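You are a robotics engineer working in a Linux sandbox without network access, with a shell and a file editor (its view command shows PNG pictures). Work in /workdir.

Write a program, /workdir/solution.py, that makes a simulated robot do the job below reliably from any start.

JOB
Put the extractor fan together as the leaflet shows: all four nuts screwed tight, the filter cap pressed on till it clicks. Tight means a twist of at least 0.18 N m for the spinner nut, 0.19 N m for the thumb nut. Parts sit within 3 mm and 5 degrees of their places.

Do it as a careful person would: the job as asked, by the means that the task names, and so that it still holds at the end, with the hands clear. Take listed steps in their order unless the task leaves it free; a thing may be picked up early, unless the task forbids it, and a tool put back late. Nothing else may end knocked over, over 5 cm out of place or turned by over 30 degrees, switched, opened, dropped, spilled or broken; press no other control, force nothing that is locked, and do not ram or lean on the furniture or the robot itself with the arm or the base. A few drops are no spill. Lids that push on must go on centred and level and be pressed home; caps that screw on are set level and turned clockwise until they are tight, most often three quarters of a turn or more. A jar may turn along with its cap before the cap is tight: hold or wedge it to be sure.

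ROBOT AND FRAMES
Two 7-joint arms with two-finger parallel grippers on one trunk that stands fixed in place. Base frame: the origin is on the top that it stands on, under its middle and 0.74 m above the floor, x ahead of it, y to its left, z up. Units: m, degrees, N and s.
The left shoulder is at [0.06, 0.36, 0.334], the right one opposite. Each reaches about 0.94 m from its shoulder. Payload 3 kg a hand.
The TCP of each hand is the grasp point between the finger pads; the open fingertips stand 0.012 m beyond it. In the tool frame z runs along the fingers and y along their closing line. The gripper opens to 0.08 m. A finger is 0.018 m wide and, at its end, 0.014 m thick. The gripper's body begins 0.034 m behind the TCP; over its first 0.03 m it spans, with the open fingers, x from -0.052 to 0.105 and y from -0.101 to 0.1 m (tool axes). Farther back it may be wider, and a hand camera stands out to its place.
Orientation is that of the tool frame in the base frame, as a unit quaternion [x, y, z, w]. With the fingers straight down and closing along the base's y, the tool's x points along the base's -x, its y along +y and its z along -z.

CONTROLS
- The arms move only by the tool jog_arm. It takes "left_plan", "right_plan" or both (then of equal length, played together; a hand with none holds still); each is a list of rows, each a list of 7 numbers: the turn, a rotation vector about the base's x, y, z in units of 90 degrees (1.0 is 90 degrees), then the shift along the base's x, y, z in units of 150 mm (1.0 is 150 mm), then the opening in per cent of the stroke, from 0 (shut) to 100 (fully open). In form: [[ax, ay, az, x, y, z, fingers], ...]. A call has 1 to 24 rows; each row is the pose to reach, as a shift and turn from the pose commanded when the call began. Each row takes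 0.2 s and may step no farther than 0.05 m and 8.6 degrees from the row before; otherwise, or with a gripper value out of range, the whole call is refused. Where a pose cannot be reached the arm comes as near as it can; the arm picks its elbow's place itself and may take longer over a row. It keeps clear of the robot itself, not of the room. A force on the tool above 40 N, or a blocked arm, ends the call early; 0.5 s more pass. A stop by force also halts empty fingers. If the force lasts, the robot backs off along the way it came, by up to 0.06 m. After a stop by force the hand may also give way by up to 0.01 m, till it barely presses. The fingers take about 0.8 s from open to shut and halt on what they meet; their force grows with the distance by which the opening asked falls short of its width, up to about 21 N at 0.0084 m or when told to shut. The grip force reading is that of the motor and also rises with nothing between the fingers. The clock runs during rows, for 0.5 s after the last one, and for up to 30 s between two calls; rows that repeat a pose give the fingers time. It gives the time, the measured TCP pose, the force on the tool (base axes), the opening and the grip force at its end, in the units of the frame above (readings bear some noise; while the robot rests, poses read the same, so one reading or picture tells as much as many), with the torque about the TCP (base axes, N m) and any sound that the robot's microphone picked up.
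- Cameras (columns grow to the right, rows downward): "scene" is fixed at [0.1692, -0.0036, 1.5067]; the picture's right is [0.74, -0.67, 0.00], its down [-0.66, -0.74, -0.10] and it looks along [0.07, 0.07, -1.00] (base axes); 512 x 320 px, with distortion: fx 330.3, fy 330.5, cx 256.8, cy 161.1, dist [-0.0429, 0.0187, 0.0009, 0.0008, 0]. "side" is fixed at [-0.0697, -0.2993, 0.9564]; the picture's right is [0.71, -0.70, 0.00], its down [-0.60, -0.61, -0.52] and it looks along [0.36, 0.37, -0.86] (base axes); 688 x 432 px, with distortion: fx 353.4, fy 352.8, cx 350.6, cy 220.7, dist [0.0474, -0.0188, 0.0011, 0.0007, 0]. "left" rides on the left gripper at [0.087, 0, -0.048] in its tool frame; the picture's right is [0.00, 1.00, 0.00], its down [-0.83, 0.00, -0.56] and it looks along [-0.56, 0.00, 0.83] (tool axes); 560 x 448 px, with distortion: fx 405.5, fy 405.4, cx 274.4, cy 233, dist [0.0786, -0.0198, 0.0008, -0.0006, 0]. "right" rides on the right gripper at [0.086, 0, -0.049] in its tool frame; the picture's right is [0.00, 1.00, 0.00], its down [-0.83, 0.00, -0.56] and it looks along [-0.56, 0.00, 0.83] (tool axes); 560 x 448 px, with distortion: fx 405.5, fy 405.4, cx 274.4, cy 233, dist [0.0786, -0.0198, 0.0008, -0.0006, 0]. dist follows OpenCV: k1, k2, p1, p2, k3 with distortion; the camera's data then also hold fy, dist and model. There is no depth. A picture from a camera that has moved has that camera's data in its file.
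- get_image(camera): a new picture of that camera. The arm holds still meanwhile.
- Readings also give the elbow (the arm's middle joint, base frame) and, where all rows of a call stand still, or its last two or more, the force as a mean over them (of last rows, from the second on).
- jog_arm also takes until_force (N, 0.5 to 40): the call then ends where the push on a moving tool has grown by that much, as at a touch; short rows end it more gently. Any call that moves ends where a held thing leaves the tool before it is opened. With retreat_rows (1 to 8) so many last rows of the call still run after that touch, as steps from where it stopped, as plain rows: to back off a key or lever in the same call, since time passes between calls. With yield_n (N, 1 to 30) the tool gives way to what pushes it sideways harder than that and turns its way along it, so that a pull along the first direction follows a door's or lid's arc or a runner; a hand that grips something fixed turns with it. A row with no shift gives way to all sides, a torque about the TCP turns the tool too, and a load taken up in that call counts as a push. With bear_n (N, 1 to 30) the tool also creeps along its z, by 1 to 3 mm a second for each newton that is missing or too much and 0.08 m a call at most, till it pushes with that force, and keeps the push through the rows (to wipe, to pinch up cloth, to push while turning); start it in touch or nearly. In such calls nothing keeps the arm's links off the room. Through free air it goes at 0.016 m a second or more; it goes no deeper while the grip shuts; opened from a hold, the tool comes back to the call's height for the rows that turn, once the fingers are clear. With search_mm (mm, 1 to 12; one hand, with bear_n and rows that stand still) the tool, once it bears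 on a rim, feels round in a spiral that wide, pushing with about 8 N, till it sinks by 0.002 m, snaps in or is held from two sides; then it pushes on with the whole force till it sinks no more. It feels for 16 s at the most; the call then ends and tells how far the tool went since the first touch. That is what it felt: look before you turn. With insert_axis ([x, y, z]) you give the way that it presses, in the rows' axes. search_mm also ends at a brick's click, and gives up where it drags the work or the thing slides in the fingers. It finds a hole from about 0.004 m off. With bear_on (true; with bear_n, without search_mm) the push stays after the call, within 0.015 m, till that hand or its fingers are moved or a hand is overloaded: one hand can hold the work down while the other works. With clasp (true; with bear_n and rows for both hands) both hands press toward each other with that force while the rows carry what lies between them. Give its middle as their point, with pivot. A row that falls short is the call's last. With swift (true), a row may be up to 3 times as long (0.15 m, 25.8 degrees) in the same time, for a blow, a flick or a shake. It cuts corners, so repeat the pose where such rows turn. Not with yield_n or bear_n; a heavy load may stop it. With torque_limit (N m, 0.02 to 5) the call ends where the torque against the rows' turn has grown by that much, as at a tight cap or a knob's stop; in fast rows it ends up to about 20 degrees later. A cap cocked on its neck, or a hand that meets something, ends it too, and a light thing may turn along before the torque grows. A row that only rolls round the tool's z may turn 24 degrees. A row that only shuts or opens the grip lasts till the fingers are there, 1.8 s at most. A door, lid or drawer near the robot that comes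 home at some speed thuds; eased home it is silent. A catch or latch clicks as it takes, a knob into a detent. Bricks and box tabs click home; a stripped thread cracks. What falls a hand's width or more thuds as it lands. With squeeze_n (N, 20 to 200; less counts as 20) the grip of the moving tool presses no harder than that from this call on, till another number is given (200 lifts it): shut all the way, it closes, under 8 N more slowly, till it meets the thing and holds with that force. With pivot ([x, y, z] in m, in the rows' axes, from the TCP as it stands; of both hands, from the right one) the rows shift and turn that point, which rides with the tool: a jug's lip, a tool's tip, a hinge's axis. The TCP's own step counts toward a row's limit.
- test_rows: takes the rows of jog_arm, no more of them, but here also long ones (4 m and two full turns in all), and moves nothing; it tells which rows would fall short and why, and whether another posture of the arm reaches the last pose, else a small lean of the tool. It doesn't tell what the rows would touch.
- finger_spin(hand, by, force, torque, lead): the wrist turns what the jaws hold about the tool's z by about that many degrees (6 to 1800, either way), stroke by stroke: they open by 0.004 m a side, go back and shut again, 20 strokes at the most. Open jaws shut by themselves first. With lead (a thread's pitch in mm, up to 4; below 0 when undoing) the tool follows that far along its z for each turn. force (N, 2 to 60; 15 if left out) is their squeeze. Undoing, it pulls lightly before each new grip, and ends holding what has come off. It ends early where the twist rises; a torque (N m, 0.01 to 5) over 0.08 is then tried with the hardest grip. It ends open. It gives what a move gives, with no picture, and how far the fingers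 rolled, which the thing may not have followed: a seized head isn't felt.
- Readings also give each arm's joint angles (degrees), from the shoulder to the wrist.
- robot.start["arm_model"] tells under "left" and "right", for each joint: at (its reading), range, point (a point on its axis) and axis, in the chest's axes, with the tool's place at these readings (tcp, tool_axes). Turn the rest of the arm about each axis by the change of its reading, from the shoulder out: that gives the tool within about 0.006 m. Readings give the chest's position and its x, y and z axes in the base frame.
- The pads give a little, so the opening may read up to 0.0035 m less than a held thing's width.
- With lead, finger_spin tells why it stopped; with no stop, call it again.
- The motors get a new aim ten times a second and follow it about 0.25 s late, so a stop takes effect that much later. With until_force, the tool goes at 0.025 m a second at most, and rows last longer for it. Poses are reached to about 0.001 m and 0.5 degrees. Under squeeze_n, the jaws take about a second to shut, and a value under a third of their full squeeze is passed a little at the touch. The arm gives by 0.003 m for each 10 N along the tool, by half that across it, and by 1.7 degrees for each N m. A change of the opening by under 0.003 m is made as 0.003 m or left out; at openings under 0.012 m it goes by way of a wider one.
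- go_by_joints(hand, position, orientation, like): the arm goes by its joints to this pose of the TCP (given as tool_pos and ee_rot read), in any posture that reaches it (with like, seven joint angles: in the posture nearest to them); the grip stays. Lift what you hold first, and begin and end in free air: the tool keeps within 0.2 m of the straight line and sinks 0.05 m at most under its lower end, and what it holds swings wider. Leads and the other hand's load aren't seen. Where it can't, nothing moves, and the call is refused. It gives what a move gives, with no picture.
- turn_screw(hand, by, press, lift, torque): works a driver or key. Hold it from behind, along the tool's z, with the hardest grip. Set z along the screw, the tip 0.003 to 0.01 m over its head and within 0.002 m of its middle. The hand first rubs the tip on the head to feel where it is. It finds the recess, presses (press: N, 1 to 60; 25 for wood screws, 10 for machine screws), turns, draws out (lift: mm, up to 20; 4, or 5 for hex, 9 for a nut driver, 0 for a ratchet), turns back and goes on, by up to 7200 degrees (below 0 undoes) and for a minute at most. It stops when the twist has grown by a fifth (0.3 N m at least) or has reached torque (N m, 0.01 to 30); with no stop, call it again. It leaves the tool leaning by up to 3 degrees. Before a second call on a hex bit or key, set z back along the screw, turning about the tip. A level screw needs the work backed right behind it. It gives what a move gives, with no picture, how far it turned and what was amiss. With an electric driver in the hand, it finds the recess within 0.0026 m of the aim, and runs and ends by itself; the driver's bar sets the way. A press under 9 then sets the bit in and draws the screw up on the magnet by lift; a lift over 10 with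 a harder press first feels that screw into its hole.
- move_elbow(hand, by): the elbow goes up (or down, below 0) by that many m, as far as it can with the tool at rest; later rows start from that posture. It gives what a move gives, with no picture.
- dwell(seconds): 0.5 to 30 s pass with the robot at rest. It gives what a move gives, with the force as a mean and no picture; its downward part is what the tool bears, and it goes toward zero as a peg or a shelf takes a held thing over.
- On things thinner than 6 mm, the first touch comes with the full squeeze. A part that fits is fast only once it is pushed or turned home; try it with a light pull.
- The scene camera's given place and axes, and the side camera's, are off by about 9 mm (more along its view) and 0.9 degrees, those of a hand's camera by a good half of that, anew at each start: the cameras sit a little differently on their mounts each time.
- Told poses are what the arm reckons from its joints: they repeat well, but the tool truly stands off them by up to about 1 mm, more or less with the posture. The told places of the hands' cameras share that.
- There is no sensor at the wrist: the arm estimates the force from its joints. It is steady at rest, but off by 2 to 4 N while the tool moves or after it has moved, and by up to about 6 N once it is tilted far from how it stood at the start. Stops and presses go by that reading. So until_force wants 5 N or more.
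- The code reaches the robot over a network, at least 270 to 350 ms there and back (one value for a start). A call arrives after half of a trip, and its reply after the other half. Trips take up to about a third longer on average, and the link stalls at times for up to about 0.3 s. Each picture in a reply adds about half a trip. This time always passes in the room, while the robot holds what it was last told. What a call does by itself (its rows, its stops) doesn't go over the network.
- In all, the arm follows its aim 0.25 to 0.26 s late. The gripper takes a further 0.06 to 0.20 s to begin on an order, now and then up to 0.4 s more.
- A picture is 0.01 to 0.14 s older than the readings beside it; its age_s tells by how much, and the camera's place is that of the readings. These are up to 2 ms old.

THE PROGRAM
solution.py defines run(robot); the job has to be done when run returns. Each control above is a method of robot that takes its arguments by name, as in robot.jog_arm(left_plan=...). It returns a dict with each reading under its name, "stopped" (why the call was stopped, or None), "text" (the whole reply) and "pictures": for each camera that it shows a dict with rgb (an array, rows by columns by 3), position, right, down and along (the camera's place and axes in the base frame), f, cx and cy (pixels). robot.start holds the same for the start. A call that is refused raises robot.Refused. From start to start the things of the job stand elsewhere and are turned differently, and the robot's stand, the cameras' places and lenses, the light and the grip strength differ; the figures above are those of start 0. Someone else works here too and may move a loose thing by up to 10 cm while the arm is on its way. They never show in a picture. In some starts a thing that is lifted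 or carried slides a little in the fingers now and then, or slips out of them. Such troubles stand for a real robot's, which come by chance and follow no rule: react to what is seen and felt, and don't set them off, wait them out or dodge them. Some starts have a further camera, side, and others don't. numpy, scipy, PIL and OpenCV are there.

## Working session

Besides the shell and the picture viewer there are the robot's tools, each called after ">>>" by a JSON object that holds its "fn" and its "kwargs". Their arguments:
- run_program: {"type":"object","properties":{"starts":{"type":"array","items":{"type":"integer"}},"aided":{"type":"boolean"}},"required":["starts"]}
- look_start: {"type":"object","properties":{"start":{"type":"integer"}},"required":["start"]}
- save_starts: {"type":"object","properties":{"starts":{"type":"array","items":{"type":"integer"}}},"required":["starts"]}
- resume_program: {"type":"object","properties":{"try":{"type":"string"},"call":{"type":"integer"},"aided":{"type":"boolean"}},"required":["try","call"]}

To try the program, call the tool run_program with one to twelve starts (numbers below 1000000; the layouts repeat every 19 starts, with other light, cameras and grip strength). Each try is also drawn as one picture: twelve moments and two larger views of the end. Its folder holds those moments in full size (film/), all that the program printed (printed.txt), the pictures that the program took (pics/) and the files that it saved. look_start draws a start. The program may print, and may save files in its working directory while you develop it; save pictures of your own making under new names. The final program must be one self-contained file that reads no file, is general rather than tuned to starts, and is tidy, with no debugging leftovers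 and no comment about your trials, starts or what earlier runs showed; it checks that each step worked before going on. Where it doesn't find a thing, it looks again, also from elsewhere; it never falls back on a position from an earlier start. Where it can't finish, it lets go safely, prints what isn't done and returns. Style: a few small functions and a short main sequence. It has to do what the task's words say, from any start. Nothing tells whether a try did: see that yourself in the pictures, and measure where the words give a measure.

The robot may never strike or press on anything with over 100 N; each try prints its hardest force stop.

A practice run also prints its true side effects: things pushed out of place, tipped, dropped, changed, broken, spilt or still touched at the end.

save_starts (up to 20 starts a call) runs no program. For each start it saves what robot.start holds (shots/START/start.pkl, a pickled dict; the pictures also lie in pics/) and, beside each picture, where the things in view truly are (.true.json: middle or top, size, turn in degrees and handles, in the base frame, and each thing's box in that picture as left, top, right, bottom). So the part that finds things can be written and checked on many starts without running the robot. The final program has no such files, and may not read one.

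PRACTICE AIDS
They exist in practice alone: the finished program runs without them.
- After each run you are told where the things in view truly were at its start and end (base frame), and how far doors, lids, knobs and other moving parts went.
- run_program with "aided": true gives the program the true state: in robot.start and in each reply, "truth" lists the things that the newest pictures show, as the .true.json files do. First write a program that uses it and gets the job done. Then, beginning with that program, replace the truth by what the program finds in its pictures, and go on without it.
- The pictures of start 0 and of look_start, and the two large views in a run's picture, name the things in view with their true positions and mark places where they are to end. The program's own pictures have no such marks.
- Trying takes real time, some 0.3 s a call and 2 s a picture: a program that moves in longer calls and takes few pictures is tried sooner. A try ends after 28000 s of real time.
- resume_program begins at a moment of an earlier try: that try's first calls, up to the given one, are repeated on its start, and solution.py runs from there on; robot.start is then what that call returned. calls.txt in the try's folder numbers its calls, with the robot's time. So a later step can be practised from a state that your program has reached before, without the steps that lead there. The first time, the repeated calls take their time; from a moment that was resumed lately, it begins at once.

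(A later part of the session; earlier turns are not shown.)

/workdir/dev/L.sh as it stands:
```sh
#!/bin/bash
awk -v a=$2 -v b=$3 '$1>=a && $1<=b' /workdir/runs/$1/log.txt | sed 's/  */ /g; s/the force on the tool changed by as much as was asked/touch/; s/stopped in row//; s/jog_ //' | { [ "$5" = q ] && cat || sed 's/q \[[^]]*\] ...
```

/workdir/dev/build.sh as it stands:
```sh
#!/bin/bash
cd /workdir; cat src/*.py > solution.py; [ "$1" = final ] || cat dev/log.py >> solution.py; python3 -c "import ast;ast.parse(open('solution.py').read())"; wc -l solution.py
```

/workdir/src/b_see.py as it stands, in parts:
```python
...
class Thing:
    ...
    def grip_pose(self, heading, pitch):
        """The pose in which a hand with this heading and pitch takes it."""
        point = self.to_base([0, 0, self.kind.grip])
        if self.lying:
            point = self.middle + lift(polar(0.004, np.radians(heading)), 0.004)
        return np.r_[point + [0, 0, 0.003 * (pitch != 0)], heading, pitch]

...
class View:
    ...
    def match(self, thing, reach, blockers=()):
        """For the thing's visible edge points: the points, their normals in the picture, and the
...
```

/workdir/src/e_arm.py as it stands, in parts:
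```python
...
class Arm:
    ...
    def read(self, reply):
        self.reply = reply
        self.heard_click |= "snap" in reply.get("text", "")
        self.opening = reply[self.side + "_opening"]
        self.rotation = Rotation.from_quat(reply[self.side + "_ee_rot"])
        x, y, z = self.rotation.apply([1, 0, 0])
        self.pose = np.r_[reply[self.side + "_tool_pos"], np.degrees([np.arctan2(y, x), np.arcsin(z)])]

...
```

View /workdir/tmp/a.png

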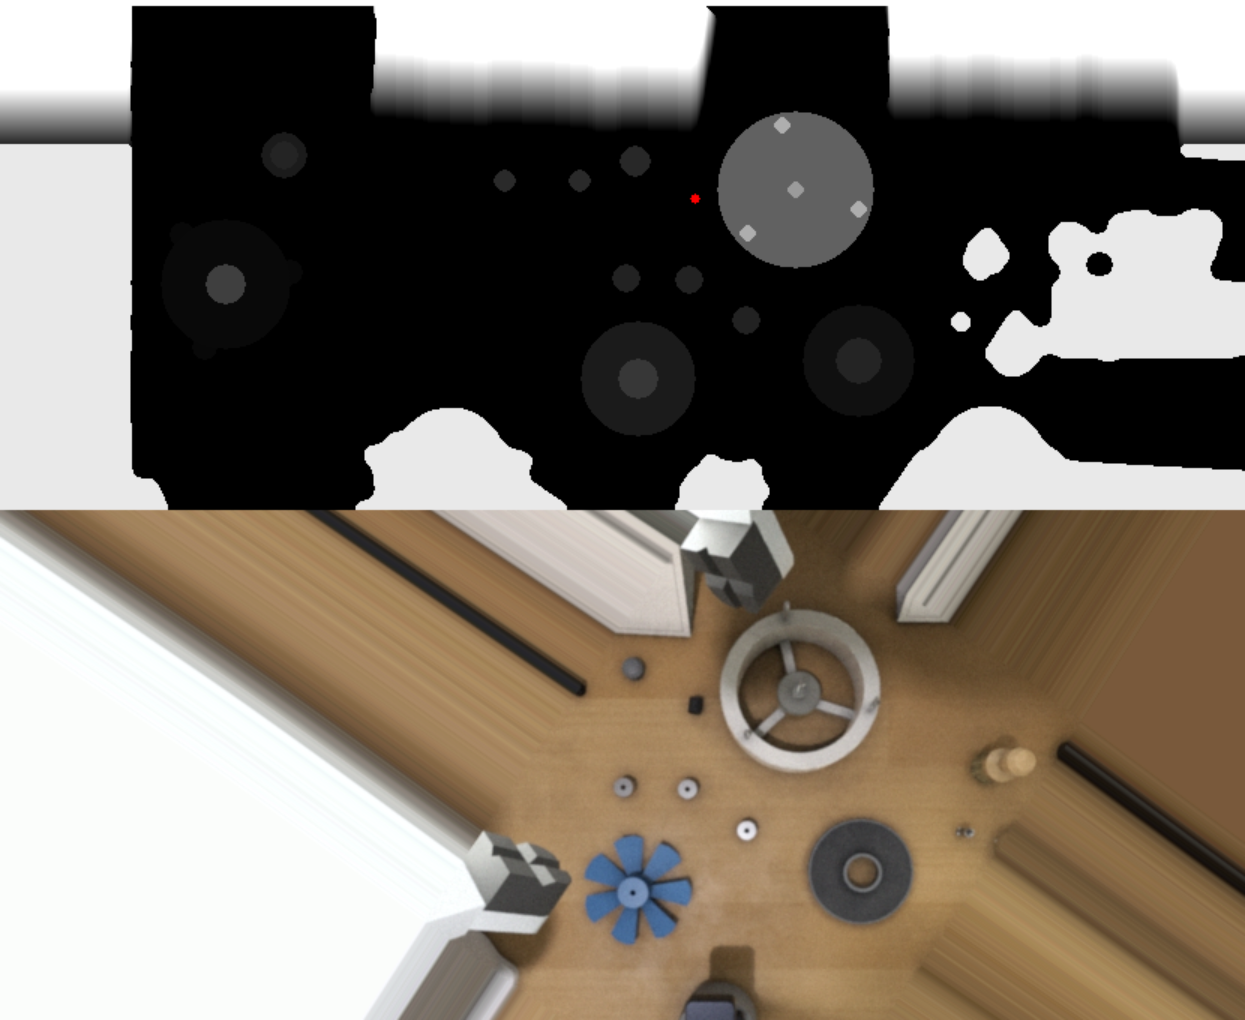

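```bash
cd /workdir; sed -i 's/lift(polar(0.004, np.radians(heading)), 0.004)/lift(polar(0.004, np.radians(heading)), 0.005)/' src/b_see.py
cat > dev/slips.py <<'EOF'
import re,glob,numpy as np,sys
tot=0;N=0;carries=0;rows=[]
for d in sorted(glob.glob('/workdir/runs/0*')):
    if int(d.split('/')[-1][:3])<int(sys.argv[1]): continue
    try: L=open(d+'/log.txt').read().split('\n')
    except: continue
    N+=1; hist=[]; bench=None; induced=False
    for i,l in enumerate(L):
        m=re.match(r' *(\d+) +([\d.]+) +\.? *([lr]) (jog_|go_b).*?\[ *([-\d.]+) +([-\d.]+) +([-\d.]+) *\] w ([-\d.]+)',l)
        if 'SETUP' in l: bench=np.array(re.findall(r'[-\d.]+',l.split('SETUP')[1]),float)
        if 'INDUCED' in l: induced=True
        if m: hist.append((float(m[2]),np.array([float(m[k]) for k in (5,6,7)]),float(m[8]),l))
        if 'slipped' in l:
            if induced: induced=False; continue
            j=len(hist)-2
            while j>0 and not ('until_force' in hist[j][3]): j-=1
            P=np.array([h[1] for h in hist[j+1:]]); dist=np.linalg.norm(np.diff(P,axis=0),axis=1).sum()
            print(d[-11:],l.split('MISHAP the ')[1].split(' slip')[0],f"t+{hist[-1][0]-hist[j+1][0]:.1f} dist {dist:.2f} z {P[-1][2]:.3f} from fan",None if bench is None else round(float(np.linalg.norm(P[-1][:2]-bench)),2),'stop' if 'left the tool' in hist[-1][3] else '')
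print(N)
EOF
python3 dev/slips.py 16
```

```text
019_start42 grille t+5.5 dist 0.03 z 0.049 from fan 0.58 stop
019_start42 thumb nut t+7.6 dist 0.13 z 0.140 from fan 0.15 stop
021_start52 thumb nut t+5.5 dist 0.25 z 0.037 from fan None stop
021_start52 filter t+5.5 dist 0.20 z 0.195 from fan 0.22 
021_start60 housing t+4.5 dist 0.20 z 0.089 from fan None stop
021_start60 thumb nut t+3.5 dist 0.12 z 0.133 from fan 0.22 stop
021_start60 cap t+5.2 dist 0.26 z 0.140 from fan 0.3 stop
022_start62 thumb nut t+7.5 dist 0.26 z 0.034 from fan None stop
022_start64 grille t+4.6 dist 0.15 z 0.051 from fan 0.53 stop
022_start66 cap t+4.2 dist 0.12 z 0.068 from fan 0.62 stop
022_start67 impeller t+5.0 dist 0.21 z 0.136 from fan 0.11 stop
022_start68 thumb nut t+1.9 dist 0.03 z 0.041 from fan None stop
022_start68 thumb nut t+2.7 dist 0.03 z 0.042 from fan None stop
022_start68 sleeve t+6.9 dist 0.39 z 0.143 from fan 0.46 stop
022_start69 sleeve t+4.2 dist 0.13 z 0.044 from fan 0.26 stop
022_start70 sleeve t+9.9 dist 0.57 z 0.082 from fan 0.18 stop
022_start71 sleeve t+4.9 dist 0.22 z 0.095 from fan 0.15 stop
023_start65 sleeve t+1.8 dist 0.03 z 0.048 from fan 0.23 stop
024_start66 thumb nut t+4.4 dist 0.16 z 0.041 from fan None stop
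024_start69 grille t+1.9 dist 0.03 z 0.052 from fan 0.77 stop
024_start70 thumb nut t+1.4 dist 0.02 z 0.041 from fan None stop
48
```

```bash
cd /workdir; bash dev/build.sh; rm -rf src_v25; cp -r src src_v25; python3 -c "import solution"
```

```text
1104 solution.py
```

>>> {"fn": "run_program", "kwargs": {"starts": [65,67,68,71,72,74,75,76,78,79,80,81], "aided": true}}

```text
start 65: the program ran to its end; ended at 1650 s after 517 calls; force stops 0; side effects: none; picture: runs/025_start65/film.png
truly, at the start (base frame, m): fan housing middle [0.361, 0.308, 0.042], turned -94.0 degrees; impeller middle [0.147, 0.095, 0.013], turned -174.0 degrees; rubber sleeve middle [0.461, 0.621, 0.01], turned -90.0 degrees; rubber sleeve middle [0.505, 0.644, 0.01], turned 45.0 degrees; rubber sleeve middle [0.421, 0.451, 0.01], turned -17.0 degrees; fan grille middle [0.11, 0.639, 0.015], turned 151.0 degrees; grease filter middle [0.188, -0.116, 0.009], turned 99.0 degrees; spinner nut middle [0.181, 0.28, 0.01], turned 48.0 degrees; thumb nut middle [0.342, 0.02, 0.008], turned 91.0 degrees; thumb nut middle [0.345, 0.144, 0.008], turned -113.0 degrees; thumb nut middle [0.467, 0.045, 0.008], turned -109.0 degrees; filter cap middle [0.384, 0.637, 0.009], turned -97.0 degrees; leaflet middle [0.614, 0.246, 0.133], turned -90.0 degrees
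truly, at the end (base frame, m): fan housing middle [0.358, -0.01, 0.042], turned -114.0 degrees; impeller middle [0.358, -0.007, 0.049], turned 96.0 degrees; rubber sleeve middle [0.287, -0.061, 0.056], turned 146.0 degrees; rubber sleeve middle [0.35, 0.078, 0.056], turned -14.0 degrees; rubber sleeve middle [0.439, -0.046, 0.056], turned -77.0 degrees; fan grille middle [0.358, 0.0, 0.081], turned 6.0 degrees; grease filter middle [0.358, -0.01, 0.079], turned 109.0 degrees; spinner nut middle [0.358, -0.01, 0.072], turned -11.0 degrees; thumb nut middle [0.438, -0.046, 0.079], turned 25.0 degrees; thumb nut middle [0.287, -0.061, 0.079], turned -153.0 degrees; thumb nut middle [0.35, 0.078, 0.079], turned -76.0 degrees; filter cap middle [0.359, -0.009, 0.098], turned 171.0 degrees; amber soap bottle middle [0.36, -0.45, 0.052], turned -94.0 degrees; leaflet middle [0.624, -0.345, 0.133], turned -90.0 degrees
Mishap: the sleeve slipped out of the fingers
Mishap: the thumb nut slipped out of the fingers
The fan is put together.

start 67: the program ran to its end; ended at 2071 s after 696 calls; force stops 0; side effects: none; picture: runs/025_start67/film.png
truly, at the start (base frame, m): fan housing middle [0.261, 0.313, 0.042], turned -74.0 degrees; impeller middle [0.218, 0.041, 0.013], turned 79.0 degrees; rubber sleeve middle [0.389, 0.12, 0.01], turned 162.0 degrees; rubber sleeve middle [0.244, 0.15, 0.01], turned -68.0 degrees; rubber sleeve middle [0.408, 0.321, 0.01], turned -177.0 degrees; fan grille middle [0.5, 0.636, 0.015], turned -122.0 degrees; grease filter middle [0.098, -0.159, 0.009], turned -75.0 degrees; spinner nut middle [0.487, -0.004, 0.01], turned -21.0 degrees; thumb nut middle [0.451, 0.196, 0.008], turned 28.0 degrees; thumb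 nut middle [0.368, 0.021, 0.008], turned 158.0 degrees; thumb nut middle [0.275, -0.253, 0.008], turned 175.0 degrees; filter cap middle [0.466, 0.336, 0.009], turned -82.0 degrees; leaflet middle [0.619, 0.182, 0.133], turned -89.0 degrees
truly, at the end (base frame, m): fan housing middle [0.376, -0.11, 0.042], turned -165.0 degrees; impeller middle [0.375, -0.108, 0.049], turned 107.0 degrees; rubber sleeve middle [0.398, -0.195, 0.056], turned 139.0 degrees; rubber sleeve middle [0.291, -0.088, 0.056], turned -80.0 degrees; rubber sleeve middle [0.437, -0.047, 0.056], turned 101.0 degrees; fan grille middle [0.378, -0.119, 0.081], turned -165.0 degrees; grease filter middle [0.098, -0.159, 0.009], turned -75.0 degrees; spinner nut middle [0.376, -0.11, 0.072], turned 60.0 degrees; thumb nut middle [0.291, -0.087, 0.079], turned -50.0 degrees; thumb nut middle [0.398, -0.195, 0.079], turned 118.0 degrees; thumb nut middle [0.238, -0.137, 0.013], turned 179.0 degrees; filter cap middle [0.466, 0.336, 0.009], turned -82.0 degrees; leaflet middle [0.624, -0.445, 0.133], turned -90.0 degrees
Mishap: the thumb nut slipped out of the fingers
Mishap: the spinner nut is not seen in its place
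Mishap: the fingers met something above the thumb nut
Mishap: the thumb nut slipped out of the fingers
Mishap: the thumb nut slipped out of the fingers
Mishap: no thumb nut is in sight and in reach
Mishap: no thumb nut is in sight and in reach
Mishap: no thumb nut is in sight and in reach
Mishap: the thumb nut is not where it was
Mishap: no thumb nut is in sight and in reach
Mishap: the thumb nut is not where it was
Mishap: no thumb nut is in sight and in reach
Mishap: the thumb nut is not where it was
Giving up. Not done: thumb nut, filter, cap

start 68: the program ran to its end; ended at 1961 s after 644 calls; force stops 0; side effects: none; picture: runs/025_start68/film.png
truly, at the start (base frame, m): fan housing middle [0.321, 0.29, 0.042], turned 98.0 degrees; impeller middle [0.245, 0.084, 0.013], turned 176.0 degrees; rubber sleeve middle [0.361, 0.706, 0.01], turned 79.0 degrees; rubber sleeve middle [0.426, 0.584, 0.01], turned -19.0 degrees; rubber sleeve middle [0.394, 0.751, 0.01], turned -92.0 degrees; fan grille middle [0.265, 0.555, 0.015], turned 105.0 degrees; grease filter middle [0.344, -0.133, 0.009], turned -93.0 degrees; spinner nut middle [0.101, 0.079, 0.01], turned 27.0 degrees; thumb nut middle [0.498, -0.004, 0.008], turned -93.0 degrees; thumb nut middle [0.463, 0.097, 0.008], turned 134.0 degrees; thumb nut middle [0.586, -0.003, 0.008], turned 31.0 degrees; filter cap middle [0.542, 0.689, 0.009], turned -127.0 degrees; leaflet middle [0.618, 0.351, 0.133], turned -88.0 degrees; leaflet middle [0.624, -0.345, 0.133], turned -90.0 degrees; pot brush middle [0.335, -0.255, 0.041], turned 180.0 degrees
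truly, at the end (base frame, m): fan housing middle [0.38, -0.038, 0.042], turned 67.0 degrees; impeller middle [0.378, -0.037, 0.049], turned -178.0 degrees; rubber sleeve middle [0.298, -0.003, 0.056], turned -26.0 degrees; rubber sleeve middle [0.391, -0.125, 0.056], turned -102.0 degrees; rubber sleeve middle [0.45, 0.015, 0.056], turned 175.0 degrees; fan grille middle [0.387, -0.032, 0.081], turned -52.0 degrees; grease filter middle [0.38, -0.038, 0.079], turned -88.0 degrees; spinner nut middle [0.38, -0.038, 0.072], turned -2.0 degrees; thumb nut middle [0.391, -0.125, 0.079], turned -168.0 degrees; thumb nut middle [0.299, -0.004, 0.079], turned 99.0 degrees; thumb nut middle [0.45, 0.016, 0.079], turned 106.0 degrees; filter cap middle [0.38, -0.038, 0.098], turned 162.0 degrees; amber soap bottle middle [0.36, -0.45, 0.052], turned -94.0 degrees; leaflet middle [0.626, -0.342, 0.133], turned -91.0 degrees
Mishap: the filter slipped out of the fingers
Mishap: the thumb nut slipped out of the fingers
Mishap: the impeller slipped out of the fingers
Mishap: the left arm did not get through: None
Mishap: the right arm did not get through: None
The fan is put together.

start 71: the program ran to its end; ended at 1721 s after 557 calls; force stops 0; side effects: none; picture: runs/025_start71/film.png
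truly, at the start (base frame, m): fan housing middle [0.258, 0.191, 0.042], turned 95.0 degrees; impeller middle [0.205, -0.031, 0.013], turned -14.0 degrees; rubber sleeve middle [0.472, 0.258, 0.01], turned 68.0 degrees; rubber sleeve middle [0.477, 0.333, 0.01], turned 156.0 degrees; rubber sleeve middle [0.479, 0.654, 0.01], turned -81.0 degrees; fan grille middle [0.263, 0.483, 0.015], turned 107.0 degrees; grease filter middle [0.344, -0.23, 0.009], turned 178.0 degrees; spinner nut middle [0.405, 0.111, 0.01], turned -106.0 degrees; thumb nut middle [0.379, 0.034, 0.008], turned -103.0 degrees; thumb nut middle [0.228, -0.235, 0.008], turned -8.0 degrees; thumb nut middle [0.367, -0.099, 0.008], turned -71.0 degrees; filter cap middle [0.456, 0.57, 0.009], turned -58.0 degrees; leaflet middle [0.624, 0.247, 0.133], turned -89.0 degrees; leaflet middle [0.624, -0.445, 0.133], turned -90.0 degrees
truly, at the end (base frame, m): fan housing middle [0.386, -0.041, 0.042], turned 58.0 degrees; impeller middle [0.387, -0.039, 0.049], turned 41.0 degrees; rubber sleeve middle [0.383, -0.128, 0.056], turned -27.0 degrees; rubber sleeve middle [0.311, 0.005, 0.056], turned 66.0 degrees; rubber sleeve middle [0.463, 0.002, 0.056], turned -167.0 degrees; fan grille middle [0.377, -0.036, 0.081], turned 59.0 degrees; grease filter middle [0.386, -0.04, 0.079], turned -141.0 degrees; spinner nut middle [0.386, -0.041, 0.072], turned -140.0 degrees; thumb nut middle [0.463, 0.001, 0.079], turned -84.0 degrees; thumb nut middle [0.311, 0.005, 0.079], turned -40.0 degrees; thumb nut middle [0.384, -0.129, 0.079], turned -154.0 degrees; filter cap middle [0.386, -0.041, 0.098], turned -138.0 degrees; leaflet middle [0.624, -0.445, 0.133], turned -90.0 degrees
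Mishap: the impeller does not keep its place
Mishap: the impeller slipped out of the fingers
Mishap: the left arm did not get through: None
The fan is put together.

start 72: the program ran to its end; ended at 1793 s after 582 calls; force stops 0; side effects: none; picture: runs/025_start72/film.png
truly, at the start (base frame, m): fan housing middle [0.261, 0.353, 0.042], turned 90.0 degrees; impeller middle [0.253, 0.154, 0.013], turned 79.0 degrees; rubber sleeve middle [0.392, 0.248, 0.01], turned -161.0 degrees; rubber sleeve middle [0.298, 0.535, 0.01], turned 146.0 degrees; rubber sleeve middle [0.395, 0.635, 0.01], turned 27.0 degrees; fan grille middle [0.163, 0.627, 0.015], turned 11.0 degrees; grease filter middle [0.24, -0.065, 0.009], turned -178.0 degrees; spinner nut middle [0.444, 0.145, 0.01], turned -145.0 degrees; thumb nut middle [0.379, 0.028, 0.008], turned 122.0 degrees; thumb nut middle [0.456, 0.037, 0.008], turned 111.0 degrees; thumb nut middle [0.371, 0.088, 0.008], turned 115.0 degrees; filter cap middle [0.514, 0.707, 0.009], turned -127.0 degrees; leaflet middle [0.624, -0.345, 0.133], turned -90.0 degrees; amber soap bottle middle [0.36, -0.45, 0.052], turned -94.0 degrees; pump collar middle [0.355, -0.365, 0.015], turned 180.0 degrees; leaflet middle [0.595, 0.279, 0.133], turned -90.0 degrees
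truly, at the end (base frame, m): fan housing middle [0.388, -0.066, 0.042], turned 2.0 degrees; impeller middle [0.389, -0.065, 0.049], turned 51.0 degrees; rubber sleeve middle [0.313, -0.113, 0.056], turned -131.0 degrees; rubber sleeve middle [0.465, -0.108, 0.056], turned -20.0 degrees; fan grille middle [0.396, -0.07, 0.081], turned -118.0 degrees; grease filter middle [0.387, -0.066, 0.079], turned -99.0 degrees; spinner nut middle [0.388, -0.066, 0.072], turned -72.0 degrees; thumb nut middle [0.384, 0.022, 0.079], turned 61.0 degrees; thumb nut middle [0.465, -0.108, 0.079], turned 64.0 degrees; thumb nut middle [0.313, -0.113, 0.079], turned 55.0 degrees; filter cap middle [0.387, -0.066, 0.097], turned 143.0 degrees; amber soap bottle middle [0.36, -0.45, 0.052], turned -94.0 degrees; leaflet middle [0.624, -0.345, 0.133], turned -90.0 degrees
Mishap: the filter is not where it was
Mishap: the housing slipped out of the fingers
Mishap: the left arm did not get through: None
Mishap: no hand gets at the thumb nut
The fan is put together.

start 74: the program ran to its end; ended at 560 s after 199 calls; force stops 0; side effects: none; picture: runs/025_start74/film.png
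truly, at the start (base frame, m): fan housing middle [0.266, 0.453, 0.042], turned -68.0 degrees; impeller middle [0.338, 0.187, 0.013], turned 24.0 degrees; rubber sleeve middle [0.586, 0.616, 0.01], turned -84.0 degrees; rubber sleeve middle [0.43, 0.365, 0.01], turned 127.0 degrees; rubber sleeve middle [0.425, 0.431, 0.01], turned -66.0 degrees; fan grille middle [0.349, 0.727, 0.015], turned -168.0 degrees; grease filter middle [0.203, -0.043, 0.009], turned -140.0 degrees; spinner nut middle [0.468, 0.068, 0.01], turned -138.0 degrees; thumb nut middle [0.206, 0.226, 0.008], turned -171.0 degrees; thumb nut middle [0.378, -0.138, 0.008], turned -126.0 degrees; thumb nut middle [0.481, 0.0, 0.008], turned 178.0 degrees; filter cap middle [0.521, 0.596, 0.009], turned 15.0 degrees; leaflet middle [0.62, 0.296, 0.133], turned -93.0 degrees; leaflet middle [0.624, -0.345, 0.133], turned -90.0 degrees
truly, at the end (base frame, m): fan housing middle [0.266, 0.453, 0.042], turned -68.0 degrees; impeller middle [0.338, 0.187, 0.013], turned 24.0 degrees; rubber sleeve middle [0.586, 0.616, 0.01], turned -84.0 degrees; rubber sleeve middle [0.43, 0.365, 0.01], turned 127.0 degrees; rubber sleeve middle [0.425, 0.431, 0.01], turned -66.0 degrees; fan grille middle [0.349, 0.727, 0.015], turned -168.0 degrees; grease filter middle [0.132, -0.109, 0.009], turned -100.0 degrees; spinner nut middle [0.468, 0.068, 0.01], turned -138.0 degrees; thumb nut middle [0.206, 0.226, 0.008], turned -171.0 degrees; thumb nut middle [0.378, -0.138, 0.008], turned -126.0 degrees; thumb nut middle [0.481, 0.0, 0.008], turned 178.0 degrees; filter cap middle [0.521, 0.596, 0.009], turned 15.0 degrees; amber soap bottle middle [0.36, -0.45, 0.052], turned -94.0 degrees; leaflet middle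 [0.624, -0.345, 0.133], turned -90.0 degrees
Mishap: no hand gets at the sleeve
Mishap: no hand gets at the sleeve
Mishap: no hand gets at the sleeve
Mishap: no hand gets at the sleeve
Mishap: no hand gets at the sleeve
Mishap: no hand gets at the sleeve
Mishap: no hand gets at the sleeve
Mishap: no hand gets at the sleeve
Giving up. Not done: impeller, spinner nut, sleeve, sleeve, sleeve, grille, thumb nut, thumb nut, thumb nut, filter, cap

start 75: the program ran to its end; ended at 1930 s after 677 calls; force stops 0; side effects: none; picture: runs/025_start75/film.png
truly, at the start (base frame, m): fan housing middle [0.261, 0.331, 0.042], turned 20.0 degrees; impeller middle [0.224, 0.0, 0.013], turned 173.0 degrees; rubber sleeve middle [0.222, 0.147, 0.01], turned 53.0 degrees; rubber sleeve middle [0.558, 0.523, 0.01], turned 61.0 degrees; rubber sleeve middle [0.428, 0.624, 0.01], turned 169.0 degrees; fan grille middle [0.206, 0.627, 0.015], turned 52.0 degrees; grease filter middle [0.281, -0.206, 0.009], turned 110.0 degrees; spinner nut middle [0.428, -0.174, 0.01], turned -120.0 degrees; thumb nut middle [0.273, 0.118, 0.008], turned -9.0 degrees; thumb nut middle [0.132, 0.135, 0.008], turned -171.0 degrees; thumb nut middle [0.338, -0.01, 0.008], turned 63.0 degrees; filter cap middle [0.451, 0.445, 0.009], turned -86.0 degrees; leaflet middle [0.624, -0.445, 0.133], turned -90.0 degrees; pot brush middle [0.335, -0.355, 0.041], turned -180.0 degrees
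truly, at the end (base frame, m): fan housing middle [0.321, 0.024, 0.042], turned -79.0 degrees; impeller middle [0.323, 0.024, 0.049], turned 2.0 degrees; rubber sleeve middle [0.293, -0.06, 0.056], turned 1.0 degrees; rubber sleeve middle [0.263, 0.089, 0.056], turned 2.0 degrees; rubber sleeve middle [0.407, 0.04, 0.056], turned 166.0 degrees; fan grille middle [0.33, 0.025, 0.081], turned -79.0 degrees; grease filter middle [0.281, -0.206, 0.009], turned 110.0 degrees; spinner nut middle [0.321, 0.024, 0.072], turned 180.0 degrees; thumb nut middle [0.293, -0.06, 0.079], turned 10.0 degrees; thumb nut middle [0.153, 0.14, 0.013], turned -178.0 degrees; thumb nut middle [0.263, 0.09, 0.079], turned 98.0 degrees; filter cap middle [0.451, 0.445, 0.009], turned -86.0 degrees; leaflet middle [0.624, -0.445, 0.133], turned -90.0 degrees
Mishap: the thumb nut slipped out of the fingers
Mishap: the left arm did not get through: None
Mishap: the sleeve slipped out of the fingers
Mishap: the thumb nut slipped out of the fingers
Mishap: no thumb nut is in sight and in reach
Mishap: no thumb nut is in sight and in reach
Mishap: no thumb nut is in sight and in reach
Mishap: no thumb nut is in sight and in reach
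Mishap: no thumb nut is in sight and in reach
Mishap: no thumb nut is in sight and in reach
Mishap: no thumb nut is in sight and in reach
Giving up. Not done: thumb nut, filter, cap

start 76: the program ran to its end; ended at 1556 s after 482 calls; force stops 0; side effects: none; picture: runs/025_start76/film.png
truly, at the start (base frame, m): fan housing middle [0.276, 0.308, 0.042], turned -93.0 degrees; impeller middle [0.172, 0.104, 0.013], turned -100.0 degrees; rubber sleeve middle [0.422, 0.13, 0.01], turned -8.0 degrees; rubber sleeve middle [0.463, 0.149, 0.01], turned -143.0 degrees; rubber sleeve middle [0.422, 0.716, 0.01], turned -76.0 degrees; fan grille middle [0.184, 0.523, 0.015], turned 4.0 degrees; grease filter middle [0.131, -0.15, 0.009], turned 94.0 degrees; spinner nut middle [0.467, 0.342, 0.01], turned -79.0 degrees; thumb nut middle [0.433, 0.25, 0.008], turned -68.0 degrees; thumb nut middle [0.391, -0.239, 0.008], turned 111.0 degrees; thumb nut middle [0.437, 0.0, 0.008], turned -39.0 degrees; filter cap middle [0.362, 0.525, 0.009], turned 105.0 degrees; leaflet middle [0.62, 0.237, 0.133], turned -88.0 degrees; leaflet middle [0.624, -0.445, 0.133], turned -90.0 degrees
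truly, at the end (base frame, m): fan housing middle [0.369, -0.009, 0.042], turned -159.0 degrees; impeller middle [0.368, -0.01, 0.049], turned -141.0 degrees; rubber sleeve middle [0.402, -0.091, 0.056], turned -13.0 degrees; rubber sleeve middle [0.282, 0.004, 0.056], turned 63.0 degrees; fan grille middle [0.374, -0.018, 0.081], turned -159.0 degrees; grease filter middle [0.371, -0.01, 0.079], turned 135.0 degrees; spinner nut middle [0.369, -0.009, 0.072], turned 176.0 degrees; thumb nut middle [0.425, 0.059, 0.079], turned -125.0 degrees; thumb nut middle [0.282, 0.004, 0.079], turned 121.0 degrees; thumb nut middle [0.401, -0.091, 0.079], turned -141.0 degrees; filter cap middle [0.371, -0.01, 0.098], turned 21.0 degrees; leaflet middle [0.624, -0.445, 0.133], turned -90.0 degrees
Mishap: the cap slipped out of the fingers
The fan is put together.

start 78: the program ran to its end; ended at 1434 s after 421 calls; force stops 0; side effects: none; picture: runs/025_start78/film.png
truly, at the start (base frame, m): fan housing middle [0.27, 0.273, 0.042], turned -179.0 degrees; impeller middle [0.135, 0.026, 0.013], turned 179.0 degrees; rubber sleeve middle [0.356, 0.579, 0.01], turned 139.0 degrees; rubber sleeve middle [0.497, 0.381, 0.01], turned -120.0 degrees; rubber sleeve middle [0.449, 0.368, 0.01], turned 90.0 degrees; fan grille middle [0.121, 0.539, 0.015], turned -60.0 degrees; grease filter middle [0.292, -0.198, 0.009], turned 145.0 degrees; spinner nut middle [0.429, 0.192, 0.01], turned 179.0 degrees; thumb nut middle [0.322, 0.133, 0.008], turned 111.0 degrees; thumb nut middle [0.538, -0.179, 0.008], turned -3.0 degrees; thumb nut middle [0.407, 0.142, 0.008], turned -174.0 degrees; filter cap middle [0.319, 0.432, 0.009], turned -7.0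 degrees; leaflet middle [0.627, 0.24, 0.133], turned -89.0 degrees
truly, at the end (base frame, m): fan housing middle [0.363, -0.012, 0.042], turned 119.0 degrees; impeller middle [0.363, -0.014, 0.049], turned -115.0 degrees; rubber sleeve middle [0.365, 0.075, 0.056], turned 55.0 degrees; rubber sleeve middle [0.286, -0.055, 0.056], turned 126.0 degrees; rubber sleeve middle [0.438, -0.058, 0.056], turned 25.0 degrees; fan grille middle [0.356, -0.018, 0.081], turned 119.0 degrees; grease filter middle [0.364, -0.014, 0.079], turned 115.0 degrees; spinner nut middle [0.363, -0.012, 0.072], turned 138.0 degrees; thumb nut middle [0.438, -0.058, 0.079], turned 58.0 degrees; thumb nut middle [0.365, 0.076, 0.079], turned -53.0 degrees; thumb nut middle [0.286, -0.055, 0.079], turned 159.0 degrees; filter cap middle [0.364, -0.013, 0.097], turned -88.0 degrees; leaflet middle [0.624, -0.445, 0.133], turned -90.0 degrees
The fan is put together.

start 79: the program ran to its end; ended at 1566 s after 458 calls; force stops 0; side effects: none; picture: runs/025_start79/film.png
truly, at the start (base frame, m): fan housing middle [0.267, 0.223, 0.042], turned -7.0 degrees; impeller middle [0.172, -0.131, 0.013], turned 67.0 degrees; rubber sleeve middle [0.446, 0.345, 0.01], turned 144.0 degrees; rubber sleeve middle [0.441, 0.149, 0.01], turned 81.0 degrees; rubber sleeve middle [0.426, 0.408, 0.01], turned 92.0 degrees; fan grille middle [0.271, 0.485, 0.015], turned 41.0 degrees; grease filter middle [0.491, -0.239, 0.009], turned 90.0 degrees; spinner nut middle [0.444, 0.206, 0.01], turned 126.0 degrees; thumb nut middle [0.15, 0.043, 0.008], turned 61.0 degrees; thumb nut middle [0.353, -0.169, 0.008], turned -96.0 degrees; thumb nut middle [0.303, 0.029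, 0.008], turned 180.0 degrees; filter cap middle [0.501, 0.469, 0.009], turned 89.0 degrees; leaflet middle [0.614, 0.069, 0.133], turned -94.0 degrees; leaflet middle [0.624, -0.545, 0.133], turned -90.0 degrees; pot brush middle [0.335, -0.455, 0.041], turned -180.0 degrees
truly, at the end (base frame, m): fan housing middle [0.33, 0.009, 0.042], turned -48.0 degrees; impeller middle [0.33, 0.01, 0.049], turned 97.0 degrees; rubber sleeve middle [0.247, 0.036, 0.056], turned 88.0 degrees; rubber sleeve middle [0.347, -0.077, 0.056], turned 135.0 degrees; rubber sleeve middle [0.395, 0.067, 0.056], turned 46.0 degrees; fan grille middle [0.336, 0.014, 0.081], turned -48.0 degrees; grease filter middle [0.33, 0.008, 0.079], turned 100.0 degrees; spinner nut middle [0.33, 0.009, 0.072], turned 56.0 degrees; thumb nut middle [0.395, 0.067, 0.079], turned -84.0 degrees; thumb nut middle [0.246, 0.036, 0.079], turned -73.0 degrees; thumb nut middle [0.348, -0.078, 0.079], turned -172.0 degrees; filter cap middle [0.33, 0.008, 0.098], turned 19.0 degrees
Mishap: the spinner nut is not where it was
The fan is put together.

start 80: the program ran to its end; ended at 1650 s after 524 calls; force stops 0; side effects: none; picture: runs/025_start80/film.png
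truly, at the start (base frame, m): fan housing middle [0.305, 0.242, 0.042], turned -165.0 degrees; impeller middle [0.19, 0.01, 0.013], turned 170.0 degrees; rubber sleeve middle [0.402, 0.497, 0.01], turned 110.0 degrees; rubber sleeve middle [0.257, 0.442, 0.01], turned -88.0 degrees; rubber sleeve middle [0.433, 0.394, 0.01], turned 95.0 degrees; fan grille middle [0.238, 0.662, 0.015], turned -24.0 degrees; grease filter middle [0.18, -0.195, 0.009], turned 138.0 degrees; spinner nut middle [0.382, -0.196, 0.01], turned 89.0 degrees; thumb nut middle [0.307, -0.06, 0.008], turned -88.0 degrees; thumb nut middle [0.373, -0.015, 0.008], turned 42.0 degrees; thumb nut middle [0.314, -0.113, 0.008], turned 106.0 degrees; filter cap middle [0.52, 0.614, 0.009], turned -139.0 degrees; leaflet middle [0.6, 0.122, 0.133], turned -85.0 degrees
truly, at the end (base frame, m): fan housing middle [0.368, 0.058, 0.042], turned -178.0 degrees; impeller middle [0.366, 0.059, 0.049], turned 132.0 degrees; rubber sleeve middle [0.29, 0.099, 0.056], turned 33.0 degrees; rubber sleeve middle [0.371, -0.03, 0.056], turned -169.0 degrees; rubber sleeve middle [0.441, 0.105, 0.056], turned 11.0 degrees; fan grille middle [0.369, 0.048, 0.081], turned -178.0 degrees; grease filter middle [0.369, 0.058, 0.079], turned -172.0 degrees; spinner nut middle [0.368, 0.058, 0.072], turned 117.0 degrees; thumb nut middle [0.442, 0.105, 0.079], turned -131.0 degrees; thumb nut middle [0.289, 0.098, 0.079], turned 53.0 degrees; thumb nut middle [0.371, -0.03, 0.079], turned 114.0 degrees; filter cap middle [0.368, 0.058, 0.097], turned 151.0 degrees; leaflet middle [0.624, -0.445, 0.133], turned -90.0 degrees
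Mishap: the thumb nut slipped out of the fingers
Mishap: the thumb nut found nothing to rest on
The fan is put together.

start 81: the program ran to its end; ended at 2044 s after 958 calls; force stops 0; side effects: none; picture: runs/025_start81/film.png
truly, at the start (base frame, m): fan housing middle [0.312, 0.417, 0.042], turned -87.0 degrees; impeller middle [0.173, 0.185, 0.013], turned 93.0 degrees; rubber sleeve middle [0.284, 0.174, 0.01], turned -16.0 degrees; rubber sleeve middle [0.525, 0.677, 0.01], turned -117.0 degrees; rubber sleeve middle [0.444, 0.358, 0.01], turned 45.0 degrees; fan grille middle [0.307, 0.657, 0.015], turned 152.0 degrees; grease filter middle [0.179, -0.042, 0.009], turned 72.0 degrees; spinner nut middle [0.496, -0.075, 0.01], turned 82.0 degrees; thumb nut middle [0.36, 0.09, 0.008], turned 12.0 degrees; thumb nut middle [0.463, -0.017, 0.008], turned 63.0 degrees; thumb nut middle [0.429, -0.141, 0.008], turned 54.0 degrees; filter cap middle [0.522, 0.588, 0.009], turned -115.0 degrees; leaflet middle [0.598, 0.282, 0.133], turned -88.0 degrees; pot brush middle [0.335, -0.255, 0.041], turned -180.0 degrees; pump spring middle [0.25, -0.22, 0.013], turned -180.0 degrees; leaflet middle [0.624, -0.345, 0.133], turned -90.0 degrees
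truly, at the end (base frame, m): fan housing middle [0.353, 0.008, 0.042], turned -159.0 degrees; impeller middle [0.352, 0.01, 0.049], turned 134.0 degrees; rubber sleeve middle [0.385, -0.074, 0.056], turned -37.0 degrees; rubber sleeve middle [0.267, 0.022, 0.056], turned -57.0 degrees; fan grille middle [0.344, 0.01, 0.081], turned 82.0 degrees; grease filter middle [0.179, -0.042, 0.009], turned 72.0 degrees; spinner nut middle [0.353, 0.008, 0.072], turned 114.0 degrees; thumb nut middle [0.372, 0.196, 0.008], turned 32.0 degrees; thumb nut middle [0.276, -0.14, 0.008], turned 75.0 degrees; thumb nut middle [0.429, -0.141, 0.008], turned 54.0 degrees; filter cap middle [0.522, 0.588, 0.009], turned -115.0 degrees; amber soap bottle middle [0.36, -0.45, 0.052], turned -94.0 degrees; leaflet middle [0.624, -0.345, 0.133], turned -90.0 degrees
Mishap: the impeller slipped out of the fingers
Mishap: no upright hand gets at the thumb nut
Mishap: no upright hand gets at the thumb nut
Mishap: no upright hand gets at the thumb nut
Mishap: no upright hand gets at the thumb nut
Mishap: no upright hand gets at the thumb nut
Mishap: no upright hand gets at the thumb nut
Mishap: no upright hand gets at the thumb nut
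Mishap: no upright hand gets at the thumb nut
Giving up. Not done: thumb nut, thumb nut, thumb nut, filter, cap
```

```bash
cd /workdir; python3 dev/slips.py 25; for s in 68 71 72 75; do grep -B2 'did not get through' runs/025_start$s/log.txt | sed 's/  */ /g' | cut -c1-200; done
```

```text
025_start65 sleeve t+9.8 dist 0.59 z 0.111 from fan 0.13 stop
025_start65 thumb nut t+4.2 dist 0.10 z 0.068 from fan 0.16 stop
025_start67 thumb nut t+4.0 dist 0.10 z 0.044 from fan None stop
025_start67 thumb nut t+3.2 dist 0.06 z 0.072 from fan 0.2 stop
025_start67 thumb nut t+4.7 dist 0.18 z 0.042 from fan 0.2 stop
025_start68 filter t+2.7 dist 0.03 z 0.046 from fan None stop
025_start68 thumb nut t+4.4 dist 0.14 z 0.057 from fan None stop
025_start68 impeller t+3.3 dist 0.08 z 0.111 from fan 0.2 stop
025_start71 impeller t+3.2 dist 0.06 z 0.077 from fan 0.23 stop
025_start72 housing t+3.3 dist 0.09 z 0.113 from fan None stop
025_start75 thumb nut t+4.1 dist 0.14 z 0.041 from fan None stop
025_start75 sleeve t+7.7 dist 0.46 z 0.084 from fan 0.15 stop
025_start75 thumb nut t+3.5 dist 0.07 z 0.071 from fan 0.2 stop
025_start76 cap t+4.3 dist 0.18 z 0.040 from fan 0.41 stop
025_start80 thumb nut t+2.7 dist 0.02 z 0.041 from fan None stop
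025_start81 impeller t+3.9 dist 0.11 z 0.127 from fan 0.18 stop
12
 478 1374.1 INSPECT thumb nut 2.9 0.61 err [-0. -0.4] dz 3.0 tilt 0
 479 1379.9 . l jog_ [ 0.3048 -0.0151 0.1523] w 0.0428 F [-2.0, 0.7, 0.0] q [ -32 88 93 140 -87 91 -209] 
 479 1379.9 MISHAP the left arm did not get through: None
 480 1382.0 . l jog_ [0.32 0.0005 0.307 ] w 0.0428 F [-4.0, 1.0, -1.2] q [ -25 99 118 133 -77 116 -209] 
 480 1382.0 MISHAP the left arm did not get through: None
--
 550 1671.2 INSPECT thumb nut 2.1 0.49 err [-1.5 -0.2] dz 3.0 tilt 0
 551 1675.5 . r jog_ [0.4508 0.0105 0.1534] w 0.0434 F [0.4, -1.5, -0.7] q [ -32 99 97 123 -94 100 -209] 
 551 1675.5 MISHAP the right arm did not get through: None
 552 1677.7 . r jog_ [0.4524 0.0006 0.3043] w 0.0434 F [0.3, -0.8, -0.8] q [ -25 99 117 117 -85 118 -209] 
 552 1677.7 MISHAP the right arm did not get through: None
 434 1245.0 INSPECT thumb nut 1.4 0.44 err [-0.4 1.1] dz 3.0 tilt 0
 435 1250.1 . l jog_ [0.3137 0.0052 0.1532] w 0.0429 F [-0.3, -0.5, 0.8] q [ -36 98 95 142 -91 100 -209] 
 435 1250.1 MISHAP the left arm did not get through: None
 436 1252.2 . l jog_ [0.3274 0.0223 0.3077] w 0.0429 F [-2.1, -1.7, -0.5] q [ -29 99 119 134 -75 116 -209] 
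 436 1252.2 MISHAP the left arm did not get through: None
 374 1051.5 INSPECT thumb nut -1.3 0.43 err [0.1 1.7] dz -0.0 tilt 0
 375 1056.6 . l jog_ [ 0.3164 -0.1185 0.1541] w 0.0429 F [1.6, -0.3, 2.3] q [ -14 93 95 122 -90 96 -209] 
 375 1056.6 MISHAP the left arm did not get through: None
 376 1058.7 . l jog_ [ 0.3305 -0.1033 0.3055] w 0.0429 F [2.2, 0.5, 1.4] q [ -7 99 117 116 -85 117 -209] 
 376 1058.7 MISHAP the left arm did not get through: None
 199 556.8 INSPECT spinner nut -0.7 0.35 err [ 0.5 -1. ] dz -0.0 tilt 0
 200 559.7 . l jog_ [0.3307 0.0212 0.1438] w 0.0448 F [-1.0, 0.9, -0.3] q [ -40 90 93 143 -88 92 -209] 
 200 559.7 MISHAP the left arm did not get through: None
 201 561.9 . l jog_ [0.3427 0.0375 0.3079] w 0.0448 F [-3.3, -0.5, -3.4] q [ -32 99 119 135 -75 115 -209] 
 201 561.9 MISHAP the left arm did not get through: None
```

```bash
cd /workdir; f(){ grep -E 'MISHAP|LOC|PLAN|INDUCED|INSPECT|test|HELD|SETUP' runs/025_start$1/log.txt | awk -v a=$2 -v b=$3 '$1>=a&&$1<=b' | sed 's/wall.*//; s/  */ /g; s/q \[[^]]*\]//; s/the force on.*asked/touch/' | cut -c1-150; }; echo 74; grep SURVEY runs/025_start74/log.txt | head -1 | cut -c1-420; f 74 50 75; echo 81; n=$(grep -m1 'no upright' runs/025_start81/log.txt | awk '{print $1}'); f 81 $((n-45)) $n | grep -v LOC;  echo 71; n=$(grep -m1 'not keep' runs/025_start71/log.txt | awk '{print $1}'); f 71 $((n-16)) $n; echo 72;  n=$(grep -m1 'no hand' runs/025_start72/log.txt | awk '{print $1}'); f 72 $((n-8)) $n
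```

```text
74
  54  118.1 SURVEY [('housing', [0.266, 0.453]), ('grille', [0.346, 0.738]), ('filter', [0.203, -0.042]), ('impeller', [0.336, 0.187]), ('sleeve', [0.425, 0.432]), ('sleeve', [0.431, 0.366]), ('cap', [0.521, 0.597]), ('sleeve', [0.586, 0.617]), ('spinner nut', [0.467, 0.069]), ('thumb nut', [0.206, 0.226]), ('thumb nut', [0.48, -0.0]), ('thumb nut', [0.377, -0.138])] wall 0.894 [array([ 0.0019,  0.0002, -0.0028,  0.0
 55 118.1 PLAN filter ('left', array([ 0.427, -70.476, 0.021, -49.524, 0. ]))
 58 156.8 LOC filter [ 0.2036 -0.0432 -0. ] sup 0.54 n 671 err [ 0.6 -0.2] dz 0.5 tilt 0
 60 158.7 LOC filter [ 0.2031 -0.0431 -0. ] sup 0.37 n 771 err [ 0.1 -0.1] dz 0.5 tilt 0
 65 169.3 PLAN filter ('left', array([ 0.475, -81.29 , 0.021, 1.29 , 0. ]))
 70 181.0 PLAN sleeve None
 70 181.0 MISHAP no hand gets at the sleeve
81
 326 842.8 PLAN thumb nut ('left', array([ 0.543, -66.595, 0.019, -23.405, 15. ]))
 335 855.1 PLAN thumb nut ('left', array([ 0.543, -66.552, 0.019, -23.448, 15. ]))
 340 864.1 PLAN thumb nut ('left', array([ 0.543, -66.575, 0.019, -23.425, 15. ]))
 349 876.9 PLAN thumb nut ('left', array([ 0.543, -66.552, 0.019, -23.448, 15. ]))
 354 886.0 PLAN thumb nut ('left', array([ 0.544, -66.531, 0.019, -23.469, 15. ]))
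 363 898.8 PLAN thumb nut ('left', array([ 0.543, -66.552, 0.019, -23.448, 15. ]))
 367 907.9 MISHAP no upright hand gets at the thumb nut
71
 99 231.6 SETUP [ 0.402 -0.052]
 100 231.6 PLAN impeller ('right', array([ 0.359, 66.52 , 0.028, 73.48 , 0. ]))
 101 231.6 PLAN impeller ('right', array([ 0.359, 66.52 , 0.028, 73.48 , 0. ]))
 103 235.5 LOC impeller [ 0.2043 -0.0309 0. ] sup 0.49 n 165 err [-0.7 0.1] dz 0.0 tilt 0
 105 237.2 LOC impeller [ 0.2124 -0.0419 0.0098 0.1306 -0.2495 -0. ] sup 0.39 n 215 err [ 46.4 -50.9] dz -9.8 tilt 0
 106 237.2 PLAN impeller ('right', array([ 0.347, 65.168, 0.037, -37.53 , 0. ]))
 108 244.7 LOC impeller [ 0.2022 -0.0184 0.0115 -0.1787 -0.1063 0. ] sup 0.39 n 147 err [ 36.2 -27.4] dz -11.5 tilt 0
 109 244.7 PLAN impeller ('right', array([ 0.373, 68.104, 0.042, 52.653, 15. ]))
 111 251.5 LOC impeller [ 0.2126 -0.0201 0.025 -0.3698 0.1931 0. ] sup 0.44 n 148 err [ 46.6 -29.1] dz -25.0 tilt 0
 112 251.5 PLAN impeller ('right', array([ 0.384, 65.724, 0.051, -3.296, 0. ]))
 114 257.4 LOC impeller [ 0.192 -0.0398 0. ] sup 0.38 n 162 err [ 26. -48.8] dz 0.0 tilt 0
 114 257.4 MISHAP the impeller does not keep its place
72
 409 1149.6 LOC housing [ 0.3927 -0.0744 -2.6307] sup 0.65 n 1934 err [-0.3 0.6] dz 0.5 tilt 0 yaw 0.3
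 409 1149.6 INSPECT thumb nut 0.0 0.37 err [-0.1 0.6] dz -0.0 tilt 0
 413 1160.7 PLAN thumb nut ('right', array([ 0.521, 51.407, 0.019, 48.593, 45. ]))
 414 1160.7 PLAN thumb nut ('right', array([ 0.521, 51.407, 0.019, 48.593, 45. ]))
 417 1169.1 LOC thumb nut [0.3991 0.0144 0. ] sup 0.53 n 6 err [ 31.1 -124.6] dz 0.0 tilt 0
 417 1169.1 PLAN thumb nut None
 417 1169.1 MISHAP no hand gets at the thumb nut
```

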